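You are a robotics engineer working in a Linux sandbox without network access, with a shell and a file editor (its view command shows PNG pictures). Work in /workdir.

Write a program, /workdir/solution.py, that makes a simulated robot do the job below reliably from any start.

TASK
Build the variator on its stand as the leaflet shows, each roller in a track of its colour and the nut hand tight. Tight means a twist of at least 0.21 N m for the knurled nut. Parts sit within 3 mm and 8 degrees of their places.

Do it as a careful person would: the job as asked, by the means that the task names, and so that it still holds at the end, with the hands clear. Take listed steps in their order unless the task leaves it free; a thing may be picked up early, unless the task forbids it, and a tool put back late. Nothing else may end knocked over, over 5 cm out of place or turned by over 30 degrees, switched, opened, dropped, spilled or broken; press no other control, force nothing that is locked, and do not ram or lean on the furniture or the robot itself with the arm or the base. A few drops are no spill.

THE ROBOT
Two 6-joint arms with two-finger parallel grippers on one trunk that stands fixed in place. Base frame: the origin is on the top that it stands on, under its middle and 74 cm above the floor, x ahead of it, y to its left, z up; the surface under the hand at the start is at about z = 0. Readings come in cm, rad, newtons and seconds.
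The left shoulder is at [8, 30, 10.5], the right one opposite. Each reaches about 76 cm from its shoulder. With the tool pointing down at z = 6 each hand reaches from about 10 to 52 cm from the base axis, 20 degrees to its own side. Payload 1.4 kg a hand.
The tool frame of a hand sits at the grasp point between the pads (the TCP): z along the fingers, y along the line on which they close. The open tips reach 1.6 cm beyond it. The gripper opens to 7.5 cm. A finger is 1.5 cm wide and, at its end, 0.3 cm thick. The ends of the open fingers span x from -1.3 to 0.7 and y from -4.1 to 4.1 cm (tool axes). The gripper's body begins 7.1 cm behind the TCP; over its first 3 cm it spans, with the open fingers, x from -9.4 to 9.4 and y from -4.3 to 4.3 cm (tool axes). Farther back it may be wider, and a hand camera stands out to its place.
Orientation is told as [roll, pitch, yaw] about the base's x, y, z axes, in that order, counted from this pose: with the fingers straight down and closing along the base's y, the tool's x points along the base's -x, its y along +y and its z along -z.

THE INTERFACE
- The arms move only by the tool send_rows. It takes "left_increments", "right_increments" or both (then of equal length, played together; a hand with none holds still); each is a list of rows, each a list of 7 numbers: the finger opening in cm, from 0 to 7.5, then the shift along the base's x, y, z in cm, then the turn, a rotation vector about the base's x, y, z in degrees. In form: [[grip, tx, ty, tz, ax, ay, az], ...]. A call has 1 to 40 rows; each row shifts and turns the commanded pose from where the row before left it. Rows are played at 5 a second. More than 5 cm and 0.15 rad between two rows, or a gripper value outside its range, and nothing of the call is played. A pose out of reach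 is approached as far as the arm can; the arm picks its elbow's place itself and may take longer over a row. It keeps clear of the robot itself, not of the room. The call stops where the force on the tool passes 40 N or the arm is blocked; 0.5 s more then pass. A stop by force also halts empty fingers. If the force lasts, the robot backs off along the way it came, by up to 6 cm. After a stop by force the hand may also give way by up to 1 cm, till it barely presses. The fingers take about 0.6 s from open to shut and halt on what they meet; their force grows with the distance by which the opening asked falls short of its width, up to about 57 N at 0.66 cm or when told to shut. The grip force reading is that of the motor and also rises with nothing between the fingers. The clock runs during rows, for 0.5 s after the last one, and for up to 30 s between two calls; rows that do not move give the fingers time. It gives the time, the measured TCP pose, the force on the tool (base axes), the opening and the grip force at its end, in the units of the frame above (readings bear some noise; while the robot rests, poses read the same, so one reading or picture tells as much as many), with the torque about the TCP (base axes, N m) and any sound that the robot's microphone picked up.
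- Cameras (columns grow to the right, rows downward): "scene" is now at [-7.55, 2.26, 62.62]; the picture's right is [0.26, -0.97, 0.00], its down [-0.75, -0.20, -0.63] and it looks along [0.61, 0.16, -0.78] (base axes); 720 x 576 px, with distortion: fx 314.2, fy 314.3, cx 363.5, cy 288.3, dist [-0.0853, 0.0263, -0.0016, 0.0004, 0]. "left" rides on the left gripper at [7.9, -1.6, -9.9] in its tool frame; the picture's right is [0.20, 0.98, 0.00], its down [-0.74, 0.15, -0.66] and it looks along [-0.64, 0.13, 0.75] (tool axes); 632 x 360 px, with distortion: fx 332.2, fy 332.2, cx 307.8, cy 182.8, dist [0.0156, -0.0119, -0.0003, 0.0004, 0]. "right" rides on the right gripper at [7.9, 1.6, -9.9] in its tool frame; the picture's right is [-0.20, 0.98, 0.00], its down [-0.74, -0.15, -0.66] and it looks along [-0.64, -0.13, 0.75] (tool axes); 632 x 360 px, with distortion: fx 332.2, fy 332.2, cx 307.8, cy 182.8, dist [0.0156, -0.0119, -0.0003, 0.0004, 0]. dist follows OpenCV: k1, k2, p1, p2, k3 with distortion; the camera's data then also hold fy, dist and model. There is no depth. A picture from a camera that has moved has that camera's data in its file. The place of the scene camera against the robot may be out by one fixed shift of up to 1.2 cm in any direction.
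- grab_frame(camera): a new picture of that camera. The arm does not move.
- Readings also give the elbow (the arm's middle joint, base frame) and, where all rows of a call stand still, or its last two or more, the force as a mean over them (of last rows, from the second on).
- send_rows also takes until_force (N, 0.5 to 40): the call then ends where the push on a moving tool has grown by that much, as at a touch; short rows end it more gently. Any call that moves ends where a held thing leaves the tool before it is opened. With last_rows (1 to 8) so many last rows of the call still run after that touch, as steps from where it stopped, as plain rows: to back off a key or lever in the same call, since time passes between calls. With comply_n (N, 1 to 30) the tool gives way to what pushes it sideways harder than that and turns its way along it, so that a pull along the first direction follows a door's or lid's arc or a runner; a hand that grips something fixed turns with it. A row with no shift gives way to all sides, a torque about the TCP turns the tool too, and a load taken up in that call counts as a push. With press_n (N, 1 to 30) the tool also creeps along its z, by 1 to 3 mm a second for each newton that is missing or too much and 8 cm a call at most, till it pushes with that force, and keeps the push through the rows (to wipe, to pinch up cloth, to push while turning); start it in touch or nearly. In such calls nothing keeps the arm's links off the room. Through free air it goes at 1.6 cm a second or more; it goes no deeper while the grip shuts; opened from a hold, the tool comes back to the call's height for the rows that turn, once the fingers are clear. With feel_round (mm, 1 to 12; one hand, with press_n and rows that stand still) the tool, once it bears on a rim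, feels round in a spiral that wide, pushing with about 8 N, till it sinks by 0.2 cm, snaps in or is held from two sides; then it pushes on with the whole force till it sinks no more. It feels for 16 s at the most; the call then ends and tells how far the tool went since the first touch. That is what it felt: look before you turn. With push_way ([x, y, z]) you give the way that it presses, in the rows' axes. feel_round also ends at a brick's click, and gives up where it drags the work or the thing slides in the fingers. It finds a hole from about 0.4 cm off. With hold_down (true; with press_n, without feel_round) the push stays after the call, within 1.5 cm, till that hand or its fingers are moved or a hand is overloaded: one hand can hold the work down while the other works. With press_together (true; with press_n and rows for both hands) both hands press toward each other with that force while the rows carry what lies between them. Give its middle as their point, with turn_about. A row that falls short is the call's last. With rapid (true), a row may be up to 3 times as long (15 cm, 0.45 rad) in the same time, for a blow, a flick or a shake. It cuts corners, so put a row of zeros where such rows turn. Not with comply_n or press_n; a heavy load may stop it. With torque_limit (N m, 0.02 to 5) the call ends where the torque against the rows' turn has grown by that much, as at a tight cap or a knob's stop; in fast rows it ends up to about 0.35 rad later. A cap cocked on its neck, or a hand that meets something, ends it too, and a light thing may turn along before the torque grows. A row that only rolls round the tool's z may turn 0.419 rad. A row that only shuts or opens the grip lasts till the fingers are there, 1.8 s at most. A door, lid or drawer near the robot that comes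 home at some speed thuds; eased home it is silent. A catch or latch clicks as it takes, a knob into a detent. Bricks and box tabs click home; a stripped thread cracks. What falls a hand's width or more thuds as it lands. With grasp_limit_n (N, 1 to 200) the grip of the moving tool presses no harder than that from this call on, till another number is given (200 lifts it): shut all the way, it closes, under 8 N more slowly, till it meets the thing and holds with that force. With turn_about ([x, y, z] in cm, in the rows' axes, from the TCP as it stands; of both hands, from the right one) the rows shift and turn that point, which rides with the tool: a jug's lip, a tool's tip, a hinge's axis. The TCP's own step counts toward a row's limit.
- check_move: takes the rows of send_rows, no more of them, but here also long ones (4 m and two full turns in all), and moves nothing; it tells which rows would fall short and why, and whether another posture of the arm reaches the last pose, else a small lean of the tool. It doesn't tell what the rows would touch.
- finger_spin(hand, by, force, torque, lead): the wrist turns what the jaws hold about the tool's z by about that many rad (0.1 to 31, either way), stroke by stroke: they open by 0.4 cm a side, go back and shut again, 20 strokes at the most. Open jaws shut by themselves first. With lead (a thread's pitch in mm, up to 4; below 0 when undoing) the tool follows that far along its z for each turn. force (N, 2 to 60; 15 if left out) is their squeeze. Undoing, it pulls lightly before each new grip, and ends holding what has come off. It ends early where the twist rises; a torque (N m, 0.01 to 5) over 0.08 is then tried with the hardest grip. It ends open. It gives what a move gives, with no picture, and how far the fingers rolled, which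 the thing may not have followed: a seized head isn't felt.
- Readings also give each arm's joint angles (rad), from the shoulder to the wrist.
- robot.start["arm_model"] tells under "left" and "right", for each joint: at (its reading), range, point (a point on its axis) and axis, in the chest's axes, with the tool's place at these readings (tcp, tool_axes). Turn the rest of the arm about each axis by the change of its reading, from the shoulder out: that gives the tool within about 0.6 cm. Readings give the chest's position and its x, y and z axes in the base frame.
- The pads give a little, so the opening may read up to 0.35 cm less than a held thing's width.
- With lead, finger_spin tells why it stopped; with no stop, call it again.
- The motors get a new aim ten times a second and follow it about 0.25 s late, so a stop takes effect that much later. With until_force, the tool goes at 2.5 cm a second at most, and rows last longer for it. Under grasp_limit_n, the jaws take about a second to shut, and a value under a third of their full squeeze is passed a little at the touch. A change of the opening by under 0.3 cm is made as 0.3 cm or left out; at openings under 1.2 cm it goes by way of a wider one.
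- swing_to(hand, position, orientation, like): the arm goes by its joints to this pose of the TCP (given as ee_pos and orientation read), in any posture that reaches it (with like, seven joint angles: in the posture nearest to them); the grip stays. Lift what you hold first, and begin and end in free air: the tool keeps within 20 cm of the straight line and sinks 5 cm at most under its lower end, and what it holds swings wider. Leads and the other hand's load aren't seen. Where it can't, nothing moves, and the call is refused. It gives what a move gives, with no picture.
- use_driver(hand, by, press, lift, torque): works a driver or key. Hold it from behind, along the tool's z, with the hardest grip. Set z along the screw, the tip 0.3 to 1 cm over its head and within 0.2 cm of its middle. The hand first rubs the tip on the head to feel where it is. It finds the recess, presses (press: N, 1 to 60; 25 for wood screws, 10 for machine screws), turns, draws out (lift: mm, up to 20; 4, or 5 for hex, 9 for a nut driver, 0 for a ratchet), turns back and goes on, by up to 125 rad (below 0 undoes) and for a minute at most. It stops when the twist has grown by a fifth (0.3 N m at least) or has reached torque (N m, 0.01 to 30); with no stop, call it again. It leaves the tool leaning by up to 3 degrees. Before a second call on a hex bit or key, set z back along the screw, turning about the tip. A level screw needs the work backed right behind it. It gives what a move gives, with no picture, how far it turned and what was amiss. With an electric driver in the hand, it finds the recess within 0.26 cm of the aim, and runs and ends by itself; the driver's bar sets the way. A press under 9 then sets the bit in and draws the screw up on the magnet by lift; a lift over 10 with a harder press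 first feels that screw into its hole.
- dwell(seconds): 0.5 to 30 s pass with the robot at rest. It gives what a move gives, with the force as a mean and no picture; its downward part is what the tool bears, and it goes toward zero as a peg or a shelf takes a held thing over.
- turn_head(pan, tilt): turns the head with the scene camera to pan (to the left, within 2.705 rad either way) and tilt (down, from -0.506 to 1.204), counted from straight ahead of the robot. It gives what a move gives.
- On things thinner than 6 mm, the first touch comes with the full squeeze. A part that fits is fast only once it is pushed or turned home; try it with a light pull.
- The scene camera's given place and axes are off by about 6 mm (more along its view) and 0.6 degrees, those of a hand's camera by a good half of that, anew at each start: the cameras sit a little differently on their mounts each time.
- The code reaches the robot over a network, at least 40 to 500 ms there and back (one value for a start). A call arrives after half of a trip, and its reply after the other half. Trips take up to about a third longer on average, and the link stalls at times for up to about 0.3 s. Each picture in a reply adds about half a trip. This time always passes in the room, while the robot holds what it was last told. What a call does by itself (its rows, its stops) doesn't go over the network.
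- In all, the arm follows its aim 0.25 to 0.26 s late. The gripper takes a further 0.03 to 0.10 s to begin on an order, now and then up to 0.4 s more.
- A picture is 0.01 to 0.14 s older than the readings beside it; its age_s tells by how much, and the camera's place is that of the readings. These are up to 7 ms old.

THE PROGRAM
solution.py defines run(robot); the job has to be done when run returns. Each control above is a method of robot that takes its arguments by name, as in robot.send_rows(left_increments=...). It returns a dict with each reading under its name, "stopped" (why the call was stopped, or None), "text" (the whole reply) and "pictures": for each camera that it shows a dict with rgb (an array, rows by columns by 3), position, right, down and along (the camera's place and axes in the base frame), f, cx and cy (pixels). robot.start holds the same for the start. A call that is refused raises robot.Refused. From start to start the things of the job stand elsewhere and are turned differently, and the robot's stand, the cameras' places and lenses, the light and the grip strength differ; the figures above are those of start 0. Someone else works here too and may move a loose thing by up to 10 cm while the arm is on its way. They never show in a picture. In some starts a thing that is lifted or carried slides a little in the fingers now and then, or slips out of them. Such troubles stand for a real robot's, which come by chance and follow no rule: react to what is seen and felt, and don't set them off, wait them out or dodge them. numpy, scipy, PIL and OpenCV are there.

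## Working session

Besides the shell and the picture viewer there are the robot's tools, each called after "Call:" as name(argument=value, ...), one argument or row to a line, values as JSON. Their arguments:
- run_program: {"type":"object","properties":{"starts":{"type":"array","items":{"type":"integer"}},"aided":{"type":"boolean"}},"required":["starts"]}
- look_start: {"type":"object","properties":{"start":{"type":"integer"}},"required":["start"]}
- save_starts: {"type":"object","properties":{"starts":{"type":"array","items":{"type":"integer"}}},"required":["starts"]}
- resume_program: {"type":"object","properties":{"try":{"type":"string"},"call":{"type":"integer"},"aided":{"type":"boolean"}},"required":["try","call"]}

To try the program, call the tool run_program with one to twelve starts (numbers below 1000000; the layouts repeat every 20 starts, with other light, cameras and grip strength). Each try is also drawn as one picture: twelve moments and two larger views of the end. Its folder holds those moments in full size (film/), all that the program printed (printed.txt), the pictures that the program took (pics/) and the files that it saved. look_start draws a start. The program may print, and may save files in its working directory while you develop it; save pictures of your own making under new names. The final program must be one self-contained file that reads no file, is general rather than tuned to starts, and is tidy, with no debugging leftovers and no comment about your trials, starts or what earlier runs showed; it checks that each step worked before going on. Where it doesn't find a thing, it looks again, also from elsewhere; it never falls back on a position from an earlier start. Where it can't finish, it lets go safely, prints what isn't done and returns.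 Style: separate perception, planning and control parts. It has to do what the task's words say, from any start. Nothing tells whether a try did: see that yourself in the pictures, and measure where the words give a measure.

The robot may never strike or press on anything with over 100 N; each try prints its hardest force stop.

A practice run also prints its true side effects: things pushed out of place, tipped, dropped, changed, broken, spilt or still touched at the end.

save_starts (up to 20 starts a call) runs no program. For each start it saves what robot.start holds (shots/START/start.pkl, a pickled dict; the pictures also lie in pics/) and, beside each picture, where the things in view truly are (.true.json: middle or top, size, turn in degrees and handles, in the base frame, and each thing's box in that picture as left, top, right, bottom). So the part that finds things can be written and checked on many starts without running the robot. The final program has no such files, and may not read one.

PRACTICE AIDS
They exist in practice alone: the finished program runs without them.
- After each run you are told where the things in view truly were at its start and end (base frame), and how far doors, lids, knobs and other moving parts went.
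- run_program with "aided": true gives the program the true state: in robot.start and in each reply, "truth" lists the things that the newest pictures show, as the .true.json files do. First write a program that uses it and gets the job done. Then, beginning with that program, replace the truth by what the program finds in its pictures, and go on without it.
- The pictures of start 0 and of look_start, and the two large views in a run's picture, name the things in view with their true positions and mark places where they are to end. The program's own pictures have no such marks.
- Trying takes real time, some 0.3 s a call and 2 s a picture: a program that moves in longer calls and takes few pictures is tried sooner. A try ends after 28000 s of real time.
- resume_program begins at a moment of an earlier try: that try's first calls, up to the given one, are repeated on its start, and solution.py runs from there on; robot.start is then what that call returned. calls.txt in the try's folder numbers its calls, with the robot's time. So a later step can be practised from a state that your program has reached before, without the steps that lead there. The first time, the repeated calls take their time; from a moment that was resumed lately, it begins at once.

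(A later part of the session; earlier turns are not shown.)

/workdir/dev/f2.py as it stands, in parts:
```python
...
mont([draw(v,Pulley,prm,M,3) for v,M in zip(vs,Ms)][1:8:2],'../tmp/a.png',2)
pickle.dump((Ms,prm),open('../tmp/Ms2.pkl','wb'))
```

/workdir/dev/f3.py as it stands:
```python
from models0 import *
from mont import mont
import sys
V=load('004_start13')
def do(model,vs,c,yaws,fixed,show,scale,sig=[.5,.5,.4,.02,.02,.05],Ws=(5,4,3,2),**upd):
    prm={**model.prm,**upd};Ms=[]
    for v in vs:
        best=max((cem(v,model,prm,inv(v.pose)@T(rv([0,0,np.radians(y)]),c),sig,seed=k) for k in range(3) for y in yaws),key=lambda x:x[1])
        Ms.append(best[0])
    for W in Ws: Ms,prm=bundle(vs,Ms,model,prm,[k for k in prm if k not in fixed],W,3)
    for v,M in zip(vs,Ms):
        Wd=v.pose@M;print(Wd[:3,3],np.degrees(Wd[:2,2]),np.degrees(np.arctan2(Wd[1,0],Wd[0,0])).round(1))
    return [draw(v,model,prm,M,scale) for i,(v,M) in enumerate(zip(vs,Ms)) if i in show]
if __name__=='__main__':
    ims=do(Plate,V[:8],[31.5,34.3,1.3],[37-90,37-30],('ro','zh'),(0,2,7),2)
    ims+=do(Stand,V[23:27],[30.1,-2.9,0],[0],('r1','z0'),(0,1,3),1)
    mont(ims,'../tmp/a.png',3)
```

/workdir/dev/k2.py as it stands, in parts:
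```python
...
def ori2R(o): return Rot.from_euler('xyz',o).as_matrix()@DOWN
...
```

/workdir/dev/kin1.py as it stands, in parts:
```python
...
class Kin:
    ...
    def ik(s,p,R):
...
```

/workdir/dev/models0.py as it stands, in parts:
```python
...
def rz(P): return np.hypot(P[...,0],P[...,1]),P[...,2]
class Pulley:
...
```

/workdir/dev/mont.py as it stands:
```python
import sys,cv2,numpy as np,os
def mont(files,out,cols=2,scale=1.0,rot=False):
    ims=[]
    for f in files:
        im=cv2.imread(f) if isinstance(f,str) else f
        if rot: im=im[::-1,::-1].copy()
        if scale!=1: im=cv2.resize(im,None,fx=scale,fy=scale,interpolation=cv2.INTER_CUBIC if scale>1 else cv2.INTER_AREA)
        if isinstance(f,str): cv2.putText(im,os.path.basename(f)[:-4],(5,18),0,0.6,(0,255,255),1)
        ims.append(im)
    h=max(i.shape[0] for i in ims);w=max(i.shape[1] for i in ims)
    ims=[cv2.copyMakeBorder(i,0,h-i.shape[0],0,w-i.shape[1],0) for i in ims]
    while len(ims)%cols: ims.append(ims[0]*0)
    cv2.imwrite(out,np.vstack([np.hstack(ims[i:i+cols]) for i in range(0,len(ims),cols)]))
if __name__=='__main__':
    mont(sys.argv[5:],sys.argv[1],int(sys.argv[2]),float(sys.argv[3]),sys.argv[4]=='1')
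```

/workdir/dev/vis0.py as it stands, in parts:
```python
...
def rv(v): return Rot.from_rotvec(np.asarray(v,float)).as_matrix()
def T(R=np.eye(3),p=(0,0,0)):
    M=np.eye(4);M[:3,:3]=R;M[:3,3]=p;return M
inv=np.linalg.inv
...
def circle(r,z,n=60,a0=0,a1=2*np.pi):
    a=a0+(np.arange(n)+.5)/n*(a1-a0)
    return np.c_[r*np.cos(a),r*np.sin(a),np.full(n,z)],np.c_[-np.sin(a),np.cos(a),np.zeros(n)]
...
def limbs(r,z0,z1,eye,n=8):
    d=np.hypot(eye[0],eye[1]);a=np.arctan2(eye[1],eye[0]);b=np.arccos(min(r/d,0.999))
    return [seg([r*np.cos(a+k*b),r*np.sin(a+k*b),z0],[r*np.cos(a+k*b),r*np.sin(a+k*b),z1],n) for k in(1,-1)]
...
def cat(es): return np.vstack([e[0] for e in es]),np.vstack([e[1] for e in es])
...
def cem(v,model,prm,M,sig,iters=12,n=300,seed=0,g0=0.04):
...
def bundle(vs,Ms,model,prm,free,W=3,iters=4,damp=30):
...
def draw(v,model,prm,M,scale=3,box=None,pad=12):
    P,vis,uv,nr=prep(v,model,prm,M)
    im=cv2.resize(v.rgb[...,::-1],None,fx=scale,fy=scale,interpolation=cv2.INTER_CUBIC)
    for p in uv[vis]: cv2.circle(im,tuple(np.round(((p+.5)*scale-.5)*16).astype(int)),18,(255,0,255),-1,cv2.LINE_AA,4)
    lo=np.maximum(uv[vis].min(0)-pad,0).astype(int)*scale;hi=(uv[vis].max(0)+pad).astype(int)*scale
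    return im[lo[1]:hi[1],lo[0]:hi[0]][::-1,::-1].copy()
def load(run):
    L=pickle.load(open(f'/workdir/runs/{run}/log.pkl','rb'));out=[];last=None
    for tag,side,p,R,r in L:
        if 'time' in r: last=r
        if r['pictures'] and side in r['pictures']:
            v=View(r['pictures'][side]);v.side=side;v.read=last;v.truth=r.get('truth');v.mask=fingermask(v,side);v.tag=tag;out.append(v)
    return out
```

```bash
cd /workdir/dev; cat > k4.py <<'EOF'
from k2 import *
np.set_printoptions(precision=1,suppress=True,linewidth=200)
side='right';K=Kin(start,side)
d=[x for x in D if x['side']==side and x['tag']=='step']
cm=[(p,R) for tag,s,p,R,r in L if s==side and tag=='step' and 'time' not in r]
mount=inv(d[0]['tcp'])@d[0]['cam'];q0=None
for x,(p,R) in zip(d,cm):
    qc=K.ik(p,R);t=x['cam']@inv(mount);q=K.ik(t[:3,3],t[:3,:3])
    W=x['cam']@x['M'];s=ap(W,np.array([0,0,6.]))
    if q0 is None: q0=qc;s0=s
    print('cmd',(qc-q0)*1000,'q-cmd',(q-qc)*1000,'moved after call mm',(t[:3,3]-x['tcp'][:3,3])*10,'vis mm',(s-s0)*10)
print()
for side in('left','right'):
  K=Kin(start,side);prev=None;E=[];S=[]
  for tag,s,p,R,r in L:
    if s==side and 'time' in r and tag in('go','via'):
        qc=K.ik(p,R);q=K.ik(np.array(r[side+'_ee_pos']),ori2R(r[side+'_orientation']))
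        if prev is not None and tag=='go' and np.abs(qc-prev).max()>0.05: E.append(q-qc);S.append(np.sign(qc-prev))
        prev=qc
  E=np.array(E)*1000;S=np.array(S)
  for j in range(6): print(side,j,'up',E[S[:,j]>0,j].round(0),'down',E[S[:,j]<0,j].round(0))
EOF
python3 k4.py
```

```text
cmd [0. 0. 0. 0. 0. 0.] q-cmd [5.8 1.1 0.3 7.1 4.2 1.3] moved after call mm [ 0.  0. -0.] vis mm [0. 0. 0.]
cmd [-2.4  2.2 -2.7  0.5 -0.4 -2.4] q-cmd [ 2.9 -1.1  3.9  5.9  4.3  1.3] moved after call mm [ 0.2 -0.1 -0.1] vis mm [ 0.2 -0.1 -0.2]
cmd [-4.8  4.3 -5.4  1.1 -0.8 -4.7] q-cmd [ 4.  -2.5  5.2  5.8  4.5  3.3] moved after call mm [ 0.3  0.4 -0. ] vis mm [ 0.1  0.4 -0.1]
cmd [-7.2  6.5 -8.2  1.7 -1.2 -7.1] q-cmd [ 1.5 -5.5  9.4  4.7  4.4  1.2] moved after call mm [ 0.2 -0.2 -0.1] vis mm [ 0.1 -0.  -0.3]
cmd [ -9.6   8.7 -11.    2.2  -1.7  -9.4] q-cmd [ 2.5 -6.2  2.5  6.5  4.9  1.9] moved after call mm [ 0.4 -0.2 -0.1] vis mm [ 0.1  0.4 -0.3]
cmd [-7.2  6.5 -8.2  1.7 -1.2 -7.1] q-cmd [ 1.6 -4.3 -0.4  7.3  4.4  0.3] moved after call mm [ 0.3 -0.2 -0. ] vis mm [-0.5  0.7 -0.1]
cmd [-4.8  4.3 -5.4  1.1 -0.8 -4.7] q-cmd [-0.8 -2.1 -3.2  7.9  4.  -2.1] moved after call mm [ 0.3 -0.2 -0. ] vis mm [-0.4  0.7 -0.2]
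cmd [-2.4  2.2 -2.7  0.5 -0.4 -2.4] q-cmd [-1.5 -0.8 -4.3  7.8  3.5 -2.1] moved after call mm [ 0.4 -0.4 -0.3] vis mm [-1.1  0.9 -0.2]
cmd [0. 0. 0. 0. 0. 0.] q-cmd [-0.3  0.2 -2.4  8.   3.2 -0.8] moved after call mm [ 0.2 -0.3 -0.3] vis mm [-6.5 -5.6  6. ]
cmd [ 1.6  3.3 -4.1  0.8  0.3  1.5] q-cmd [-1.9 -3.1  1.7  7.2  2.9 -2.3] moved after call mm [ 0.2 -0.3 -0.3] vis mm [-6.5 -5.6  6. ]
cmd [ 3.1  6.6 -8.3  1.7  0.5  3.1] q-cmd [-1.7 -6.3  5.7  6.2  2.7 -2. ] moved after call mm [ 0.2 -0.3 -0.2] vis mm [-6.6 -5.6  6. ]
cmd [  4.7   9.9 -12.5   2.6   0.8   4.6] q-cmd [-1.3 -8.2  2.7  7.5  2.9 -1.5] moved after call mm [ 0.4 -0.1  0.2] vis mm [-1.2  1.2  0.1]
cmd [  6.2  13.3 -16.7   3.4   1.1   6.1] q-cmd [-1.6 -6.9  0.9  6.   2.4 -1.7] moved after call mm [ 0.6 -0.4 -0.1] vis mm [-1.2  0.9 -0.3]
cmd [  4.7   9.9 -12.5   2.6   0.8   4.6] q-cmd [-0.6 -3.7 -3.6  7.4  2.6 -0.2] moved after call mm [ 0.5 -0.3 -0. ] vis mm [-1.   0.8 -0.2]
cmd [ 3.1  6.6 -8.3  1.7  0.5  3.1] q-cmd [-0.2 -1.5 -4.   8.5  2.9  0.7] moved after call mm [ 0.2 -0.3  0. ] vis mm [-0.5  0.5  0.2]
cmd [ 1.6  3.3 -4.1  0.8  0.3  1.5] q-cmd [ 0.4  1.2 -2.9  8.2  2.8  1.4] moved after call mm [ 0.4 -0.3 -0. ] vis mm [-0.3  0.2  0.1]
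cmd [0. 0. 0. 0. 0. 0.] q-cmd [ 1.8  1.1 -2.4  8.8  3.3  2.9] moved after call mm [0.4 0.2 0.2] vis mm [-0.1  0.3  0. ]
cmd [-0.   0.2 -4.2  4.  -0.  -0. ] q-cmd [ 1.2 -3.9  2.8  5.9  3.3  2.6] moved after call mm [ 0.6 -0.1  0.1] vis mm [0.1 0.2 0.1]
cmd [-0.   0.4 -8.5  8.1 -0.  -0. ] q-cmd [ 1.  -4.9  6.6  5.5  3.4  2.8] moved after call mm [ 0.4 -0.3  0.2] vis mm [ 0.1 -0.   0.1]
cmd [ -0.    0.7 -12.8  12.1  -0.   -0. ] q-cmd [ 0.1 -3.8 -1.6  7.2  3.   2. ] moved after call mm [ 0.4 -0.2 -0.1] vis mm [ 0.3  0.  -0.1]
cmd [ -0.    0.9 -17.1  16.1  -0.   -0. ] q-cmd [ 0.6 -4.3  1.5  6.1  3.   2.2] moved after call mm [ 0.4 -0.2 -0. ] vis mm [ 0.1  0.1 -0. ]
cmd [ -0.    0.7 -12.8  12.1  -0.   -0. ] q-cmd [ 0.3 -3.9 -2.9 10.   2.9  2. ] moved after call mm [ 0.5 -0.1 -0. ] vis mm [ 0.2  0.1 -0.1]
cmd [-0.   0.4 -8.5  8.1 -0.  -0. ] q-cmd [ 0.2 -3.9 -5.4 11.4  2.9  2. ] moved after call mm [ 0.5 -0.2 -0. ] vis mm [ 0.2  0.1 -0.1]
cmd [-0.   0.2 -4.2  4.  -0.  -0. ] q-cmd [ 1.3 -4.2 -0.4  9.5  2.9  2.4] moved after call mm [0.3 0.1 0. ] vis mm [-0.2  0.3 -0.1]
cmd [0. 0. 0. 0. 0. 0.] q-cmd [ 1.2 -4.4 -0.3 10.1  2.8  2.8] moved after call mm [-0.1 -0.2  0.1] vis mm [-0.2  0.2  0.1]

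left 0 up [ -6.  -9. -15.  -9. -15. -16. -13. -10. -16. -11. -16. -14. -17.] down [ -4.  -2.   0.  -7.  -1.  -2.  -7.  -2.  -9.  -9. -35. -18.  -7.]
left 1 up [-4.  4. -4.  0.  5.  5.  6. 10.  5. 15.  8. 18.] down [ 4.  3.  6. 13. 14. 13.  7. 12. 13.  2. 18. 13. 21. 17.]
left 2 up [  3.   1.  -1.   7.  -3.  -9.  -4.   0.  -5.   1.   3. -11.  -4.  -2.  -4.] down [  2.   6.   8.  -3.  -5.   6. -11.  -7. -17.  -4. -14.]
left 3 up [ -6.  -2. -12. -11.  -2.  -2. -13.  -1. -15.   2.   9.  -1.   3.] down [ -2.  -5.  -9.  -6.  -1.  -8.  -2.  -3.  -8.   1. -12. -19.  -9.]
left 4 up [ -3.  -3.  -8.  -5.  -9. -12.  -2. -11.  -7.  -2. -11.] down [ -2.   0.  -1.  -4.   3.   2.   4.   4.   2.  -4.  -5.  -1. -24.  -0. -17.]
left 5 up [-11.  -4.  -1.   1.  -5.   6.  -7. -11. -12.  -9. -34.   1.  -2.] down [  1.  -6.  -7.  -5.  -4.   0. -10.   5.  -7.   1.  -9.  -2.  -1.]
right 0 up [-1. -4.  1. -2. -3. -2. -8. -3.  2.  1.  2.  2.  4. -9.  1.] down [  3.   3.   7.   2.   5.  -2.  -0.  -0.   3.   6. -27. -10.  -4.]
right 1 up [ -5.  -7. -12. -15.  -4.  -7. -10.  -1.   2.   1.  -8. -12.] down [ 3. -3.  2. -5.  3. -6. -2. -1. -5.  2.  4. 10.  1. -5. -5. -2.]
right 2 up [  6.   9.   4.  11.   7.  15.   9.  -2.   4.   4.   7.  -2.  -6. -14.  -0.  -6.  -3.] down [ 10.  13.  20.  16.   9.  18. -12.   0.   3.  -4.  10.]
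right 3 up [ -6.  -6.  -5. -14. -10.  -3. -10.  -1.   3.  14.  10.   9.   1.] down [-7. -5. -7. -5. -7. -4.  2.  2. -1. 12.  7.  7. 18. 14. 11.]
right 4 up [ -3.   5.  -4.   3.   1.  -1.  -2.  -3.  -0.   1.  -1.   4.   3.   5. -21.  -8.   3.] down [ 4.  2.  2.  5.  8.  3.  3.  7.  4. -2. -6.]
right 5 up [ -7.  -5.  -1.  -1.   3.  -0.  -2.  -2.   1. -16.  -5.  -1.] down [ 4.  1.  3.  8.  6.  0.  5.  4. 10. 10.  9. 14.  8. 12.  4.  8.]
```

```bash
cd /workdir/dev; cat >> models0.py <<'EOF'
class Roller(Bush):
    mid=(0,0,0)
    prm=dict(ro=1.0,ri=0.42,h=0.75,rt=0.95,rm=0.68,hl=0.7)
    @staticmethod
    def edges(p,eye):
        g=type('p',(),p);es=limbs(g.ro,-0.6,0.6,eye,8)
        for s in(1,-1): es+=[circle(g.rt,s*g.h,30),circle(g.rm,s*g.h,20),circle(g.ri,s*g.h,14)]
        return cat(es)
    @staticmethod
    def solid(p,P):
        g=type('p',(),p);r,z=rz(P);e=0.03
        return (np.abs(z)<g.h-e)&(r<g.rt-e)
EOF
cat > f5.py <<'EOF'
from f3 import *
ims=do(Slide,V[27:34],[26.1,-19.3,1.4],[123-90,123+90,123,123+180],('b','h'),(0,2,3,6),4,sig=[.4,.4,.3,.02,.02,.08],Ws=(3,2,2))
ims+=do(Nut,V[36:39],[31.8,-34.2,1.4],[0],('ro','h'),(0,1,2),3,sig=[.4,.4,.4,.02,.02,0],Ws=(3,2,2))
ims+=do(Bush,V[20:23],[22.7,17.7,1.4],[0],('ro',),(0,1,2),2,sig=[.4,.4,.4,.02,.02,0],Ws=(3,2,2))
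model=Roller;prm=model.prm;vs=V[39:43]
Ms=[max((cem(v,model,prm,inv(v.pose)@T(rv([np.pi/2,0,0]),[38.5,-26.4,2.4]),[.5,.5,.4,.04,.04,0],seed=k) for k in range(4)),key=lambda x:x[1])[0] for v in vs]
for W in(3,2,2): Ms,prm=bundle(vs,Ms,model,prm,['ri','h','rt','rm'],W,3)
for v,M in zip(vs,Ms): print((v.pose@M)[:3,3],(v.pose@M)[:3,2])
ims+=[draw(v,model,prm,M,4) for v,M in zip(vs,Ms)][:2]
mont(ims,'../tmp/a.png',4)
Ms,prm=pickle.load(open('../tmp/Ms2.pkl','rb'));vs=V[9:20];vs=[vs[i] for i in (0,1,2,3,4,5,7,8,10)]
class P2(Pulley):
    @staticmethod
    def edges(p,eye):
        P,Tn=Pulley.edges(p,eye);c=circle(p['rf'],p['zf2'],70)
        return np.vstack([P,c[0]]),np.vstack([Tn,c[1]])
prm.update(zf=0.85,zb=0.9,zf2=0.6)
for W in(4,3,2): Ms,prm=bundle(vs,Ms,P2,prm,[k for k in prm if k not in('zt','pw','rf')],W,3)
EOF
python3 f5.py | awk '/^med/{m=$0;next}{if(m)print m;m="";print}END{print m}'
```

```text
med res 0.24263917672840363 {'a': 0.599, 'b': 0.95, 'h': 1.5, 'zs': 0.621, 'bs': 0.641, 'sw': 0.232, 'sx': -0.175, 'ab': 0.605}
[ 26.03 -19.09   1.36] [2.78 1.35] 125.1
[ 26.07 -18.98   1.27] [1.75 0.35] 124.7
[ 26.01 -19.05   1.18] [ 2.62 -0.17] 124.6
[ 25.93 -19.01   1.34] [1.4  1.96] 125.5
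[ 25.81 -19.03   1.19] [2.97 3.09] 123.8
[ 25.88 -18.9    2.18] [2.81 0.57] 126.0
[ 25.71 -19.11   0.77] [2.15 2.09] 125.5
med res 0.283955060734733 {'ro': 1.6, 'ri': 0.634, 'h': 1.5, 'rt': 1.639, 'zi': 1.498, 'rb': 1.582}
[ 31.79 -33.42   0.63] [2.12 0.82] -0.0
[ 31.72 -33.41   1.39] [2.1  0.91] 0.0
[ 32.44 -33.69   0.15] [0.4 1.2] -0.1
med res 0.3037571006487089 {'ro': 1.2, 'ri': 0.757, 'h': 4.066, 'rt': 1.136, 'zi': 3.979, 'rb': 1.205}
[23.3  17.88  1.05] [2.12 0.2 ] -0.0
[23.31 17.76  1.76] [-1.97  2.55] 0.0
[23.3  17.99  0.92] [ 2.21 -0.83] -0.0
med res 0.24166243849816552 {'ro': 1.0, 'ri': 0.436, 'h': 0.796, 'rt': 0.73, 'rm': 0.728, 'hl': 0.7}
[ 38.48 -25.87   1.88] [ 0.05 -1.    0.01]
[ 38.21 -25.58   1.85] [ 0.05 -1.   -0.01]
[ 38.1  -26.15   1.84] [ 0.06 -1.    0.05]
[ 38.72 -25.98   1.34] [ 0.05 -1.    0.02]
med res 0.2557755805549282 {'rf': 5.536, 'zf': 1.12, 'ro': 5.103, 'ri': 4.796, 'zr': 3.469, 'ho': 1.667, 'hi': 1.181, 'zh': 2.801, 'r0': 3.97, 'r1': 5.013, 't': 0.188, 'zt': 4.9, 'wi': 0.781, 'wo': 1.018, 'zw': 2.259, 'zb': 0.862, 'pr0': 4.041, 'pz0': 1.715, 'pr1': 4.773, 'pz1': 2.477, 'pw': 0.75, 'zf2': 0.691}
```

View /workdir/tmp/a.png

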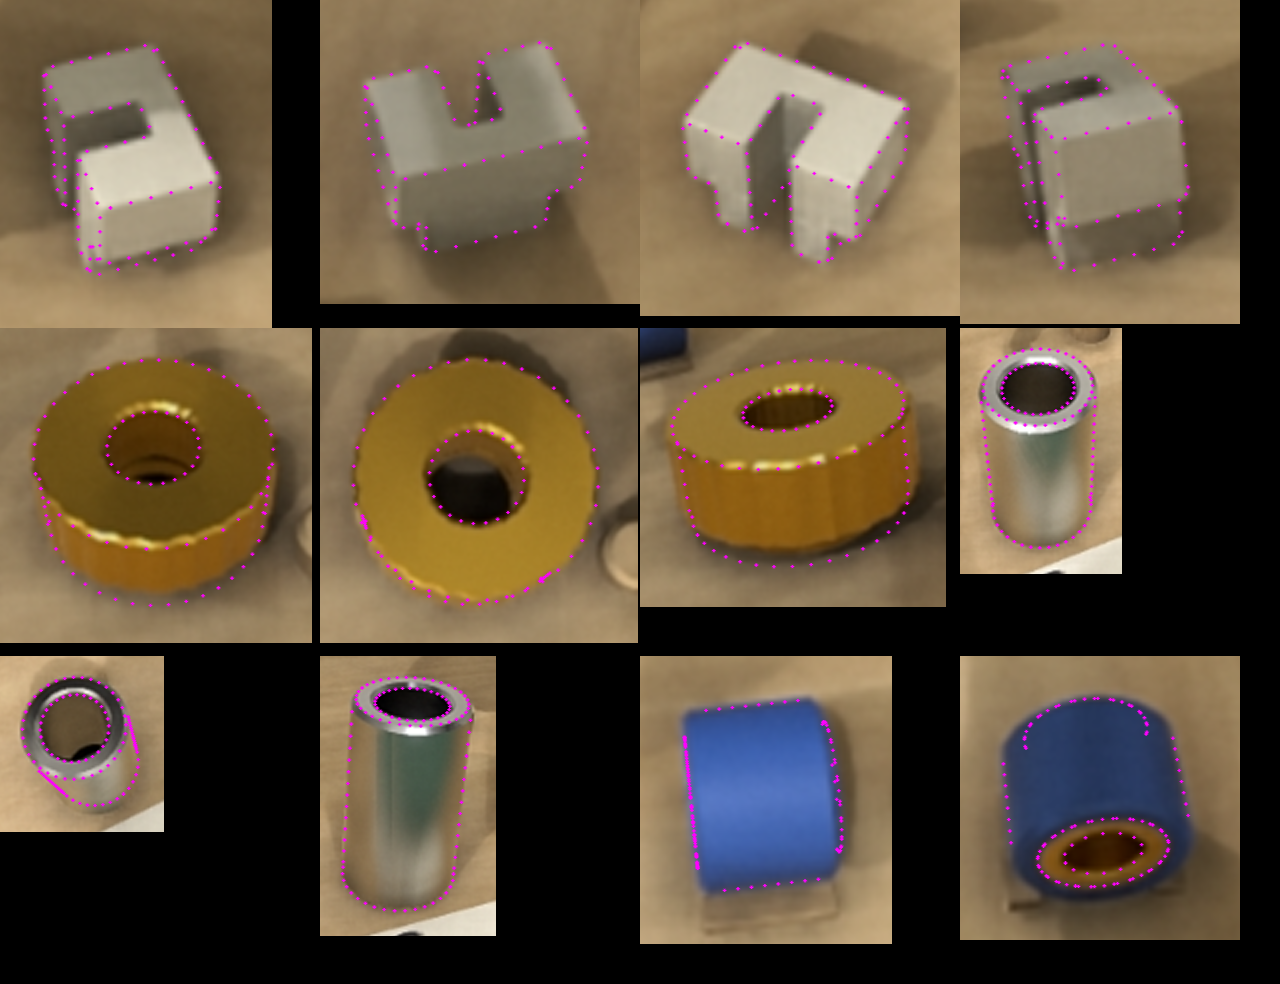

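```bash
cd /workdir && ls -la . dev runs && wc -l dev/*.py && cat dev/base0.py dev/kin1.py
```

```text
.:
total 44
drwxr-xr-x  8 agent agent 4096 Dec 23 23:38 .
drwxr-xr-x 22 root  root  4096 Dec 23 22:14 ..
drwxr-xr-x  2 agent agent 4096 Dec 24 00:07 dev
-rw-r--r--  1 agent agent 1281 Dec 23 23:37 kin0.py
drwxr-xr-x  2 agent agent 4096 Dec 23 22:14 pics
drwxr-xr-x  6 agent agent 4096 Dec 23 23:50 runs
drwxr-xr-x 22 agent agent 4096 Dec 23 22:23 shots
-rw-r--r--  1 agent agent 5755 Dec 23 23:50 solution.py
drwxr-xr-x  3 agent agent 4096 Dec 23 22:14 start0
drwxr-xr-x  2 agent agent 4096 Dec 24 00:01 tmp

dev:
total 88
drwxr-xr-x 2 agent agent 4096 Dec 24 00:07 .
drwxr-xr-x 8 agent agent 4096 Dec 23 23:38 ..
-rw-r--r-- 1 agent agent 1996 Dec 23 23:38 base0.py
-rw-r--r-- 1 agent agent  579 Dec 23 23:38 e1.py
-rw-r--r-- 1 agent agent 1967 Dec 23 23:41 e2.py
-rw-r--r-- 1 agent agent 2216 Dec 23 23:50 e3.py
-rw-r--r-- 1 agent agent  498 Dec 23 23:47 f1.py
-rw-r--r-- 1 agent agent  587 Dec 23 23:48 f2.py
-rw-r--r-- 1 agent agent  891 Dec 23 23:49 f3.py
-rw-r--r-- 1 agent agent  841 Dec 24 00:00 f4.py
-rw-r--r-- 1 agent agent 1164 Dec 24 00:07 f5.py
-rw-r--r-- 1 agent agent  764 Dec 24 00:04 g1.py
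-rw-r--r-- 1 agent agent 1318 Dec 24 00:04 g2.py
-rw-r--r-- 1 agent agent 2361 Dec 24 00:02 k2.py
-rw-r--r-- 1 agent agent 1436 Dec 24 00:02 k3.py
-rw-r--r-- 1 agent agent 1079 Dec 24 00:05 k4.py
-rw-r--r-- 1 agent agent 1543 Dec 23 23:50 kin1.py
-rw-r--r-- 1 agent agent 4872 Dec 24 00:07 models0.py
-rw-r--r-- 1 agent agent  839 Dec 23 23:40 mont.py
-rw-r--r-- 1 agent agent 7063 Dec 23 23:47 vis0.py

runs:
total 24
drwxr-xr-x 6 agent agent 4096 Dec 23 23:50 .
drwxr-xr-x 8 agent agent 4096 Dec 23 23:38 ..
drwxr-xr-x 3 agent agent 4096 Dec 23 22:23 002_start1
drwxr-xr-x 4 agent agent 4096 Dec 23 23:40 003_start1
drwxr-xr-x 4 agent agent 4096 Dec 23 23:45 004_start13
drwxr-xr-x 4 agent agent 4096 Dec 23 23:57 005_start15
   37 dev/base0.py
   13 dev/e1.py
   44 dev/e2.py
   43 dev/e3.py
   12 dev/f1.py
   12 dev/f2.py
   17 dev/f3.py
   14 dev/f4.py
   18 dev/f5.py
   11 dev/g1.py
   22 dev/g2.py
   32 dev/k2.py
   20 dev/k3.py
   21 dev/k4.py
   33 dev/kin1.py
   93 dev/models0.py
   15 dev/mont.py
  135 dev/vis0.py
  592 total
import pickle, numpy as np, time, os
from scipy.spatial.transform import Rotation as Rot
np.set_printoptions(precision=2,suppress=True,linewidth=200)
DOWN=np.diag([-1.,1,-1])
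def rv(v): return Rot.from_rotvec(np.asarray(v,float)).as_matrix()
def ori2R(o): return Rot.from_euler('xyz',o).as_matrix()@DOWN
def R2ori(R): return Rot.from_matrix(R@DOWN.T).as_euler('xyz')
BASE={'left':np.array([6.,30]),'right':np.array([6.,-30])}
def toolR(side,p,lean=0,roll=0):
    b=BASE[side];az=np.arctan2(p[1]-b[1],p[0]-b[0])
    return rv([0,0,az])@rv([0,-np.radians(lean),0])@rv([0,0,np.radians(roll)])@DOWN
LOG=[]
class H:
    def __init__(s,robot,side):
        s.r=robot;s.side=side;s.last=robot.start
        s.p=np.array(robot.start[side+'_ee_pos']);s.R=ori2R(robot.start[side+'_orientation']);s.g=robot.start[side+'_grip_width']
        s.g=min(s.g,7.5)
    def note(s,tag,r):
        s.last=r
        LOG.append((tag,s.side,s.p.copy(),s.R.copy(),r))
        if s.side+'_ee_pos' in r:
            p=np.array(r[s.side+'_ee_pos']);R=ori2R(r[s.side+'_orientation'])
            print(tag,s.side,'t',r.get('time'),'cmd',s.p,'err',p-s.p,np.degrees(Rot.from_matrix(R@s.R.T).as_rotvec()),'F',r[s.side+'_ft_force'],'g',r[s.side+'_grip_width'],r[s.side+'_finger_force'],r['stopped'],list(r['pictures']))
    def go(s,p,R=None,g=None,step=3.0,astep=0.12,tag='go',hold=0,**kw):
        p=np.array(p,float);R=s.R if R is None else R;g=s.g if g is None else g
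        d=p-s.p;w=Rot.from_matrix(R@s.R.T).as_rotvec()
        n=max(1,int(np.ceil(max(np.linalg.norm(d)/step,np.linalg.norm(w)/astep))))
        rows=[[g,*(d/n),*np.degrees(w/n)]]*n+[[g,0,0,0,0,0,0]]*hold
        for i in range(0,len(rows),40):
            r=s.r.send_rows(**{s.side+'_increments':[list(map(float,x)) for x in rows[i:i+40]]},**kw)
        s.p,s.R,s.g=p,R,g
        s.note(tag,r)
        return r
    def pic(s,tag='pic'):
        r=s.r.grab_frame(camera=s.side);s.note(tag,r);return r
def save():
    pickle.dump(LOG,open('log.pkl','wb'))
def rod(a,t):
    K=np.array([[0,-a[2],a[1]],[a[2],0,-a[0]],[-a[1],a[0],0]])
    return np.eye(3)+np.sin(t)*K+(1-np.cos(t))*K@K
IDX=[0,1,3,4,5,6]
class Kin:
    def __init__(s,start,side):
        m=start['arm_model'][side];c=np.array(start['chest position'])
        s.ax=np.array(m['axis'],float)[IDX];s.ax/=np.linalg.norm(s.ax,axis=1)[:,None]
        s.pt=np.array(m['point'])[IDX]+c;s.at=np.array(m['at'])[IDX];s.rg=np.array(m['range'])[IDX]
        s.p=np.array(m['tcp'])+c;s.R=Rot.from_matrix(np.array(m['tool_axes']).T).as_matrix()
    def fk(s,q,jac=False):
        R=np.eye(3);t=np.zeros(3);A=[];P=[]
        for a,p,d in zip(s.ax,s.pt,q-s.at):
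            A.append(R@a);P.append(R@p+t)
            Ri=rod(a,d);t=t+R@(p-Ri@p);R=R@Ri
        p=R@s.p+t;R=R@s.R
        if jac: return p,R,np.array(A),np.array(P)
        return p,R
    def ik(s,p,R):
        q=np.array([0,0.2,1.8,1.2,1.57,0.]);d=p-16*R[:,2]-s.pt[0]
        q[0]=np.arctan2(d[1],d[0])*s.ax[0,2]
        p0,R0=s.fk(q);D=R0.T@R;q[5]=np.arctan2(D[1,0]-D[0,1],D[0,0]+D[1,1])*np.sign(s.ax[5]@s.R[:,2])
        for _ in range(25):
            p0,R0,A,P=s.fk(q,True)
            e=np.r_[p-p0,Rot.from_matrix(R@R0.T).as_rotvec()]
            if np.abs(e).max()<1e-4: return q
            J=np.r_[np.cross(A,p0-P).T,A.T];dq=np.linalg.solve(J.T@J+1e-6*np.eye(6),J.T@e)
            q=q+dq*min(1,0.5/np.abs(dq).max())
        return None
    def margin(s,p,R):
        q=s.ik(p,R)
        if q is None: return -1
        return min((q-s.rg[:,0]).min(),(s.rg[:,1]-q).min(),q[2]-0.5)
```

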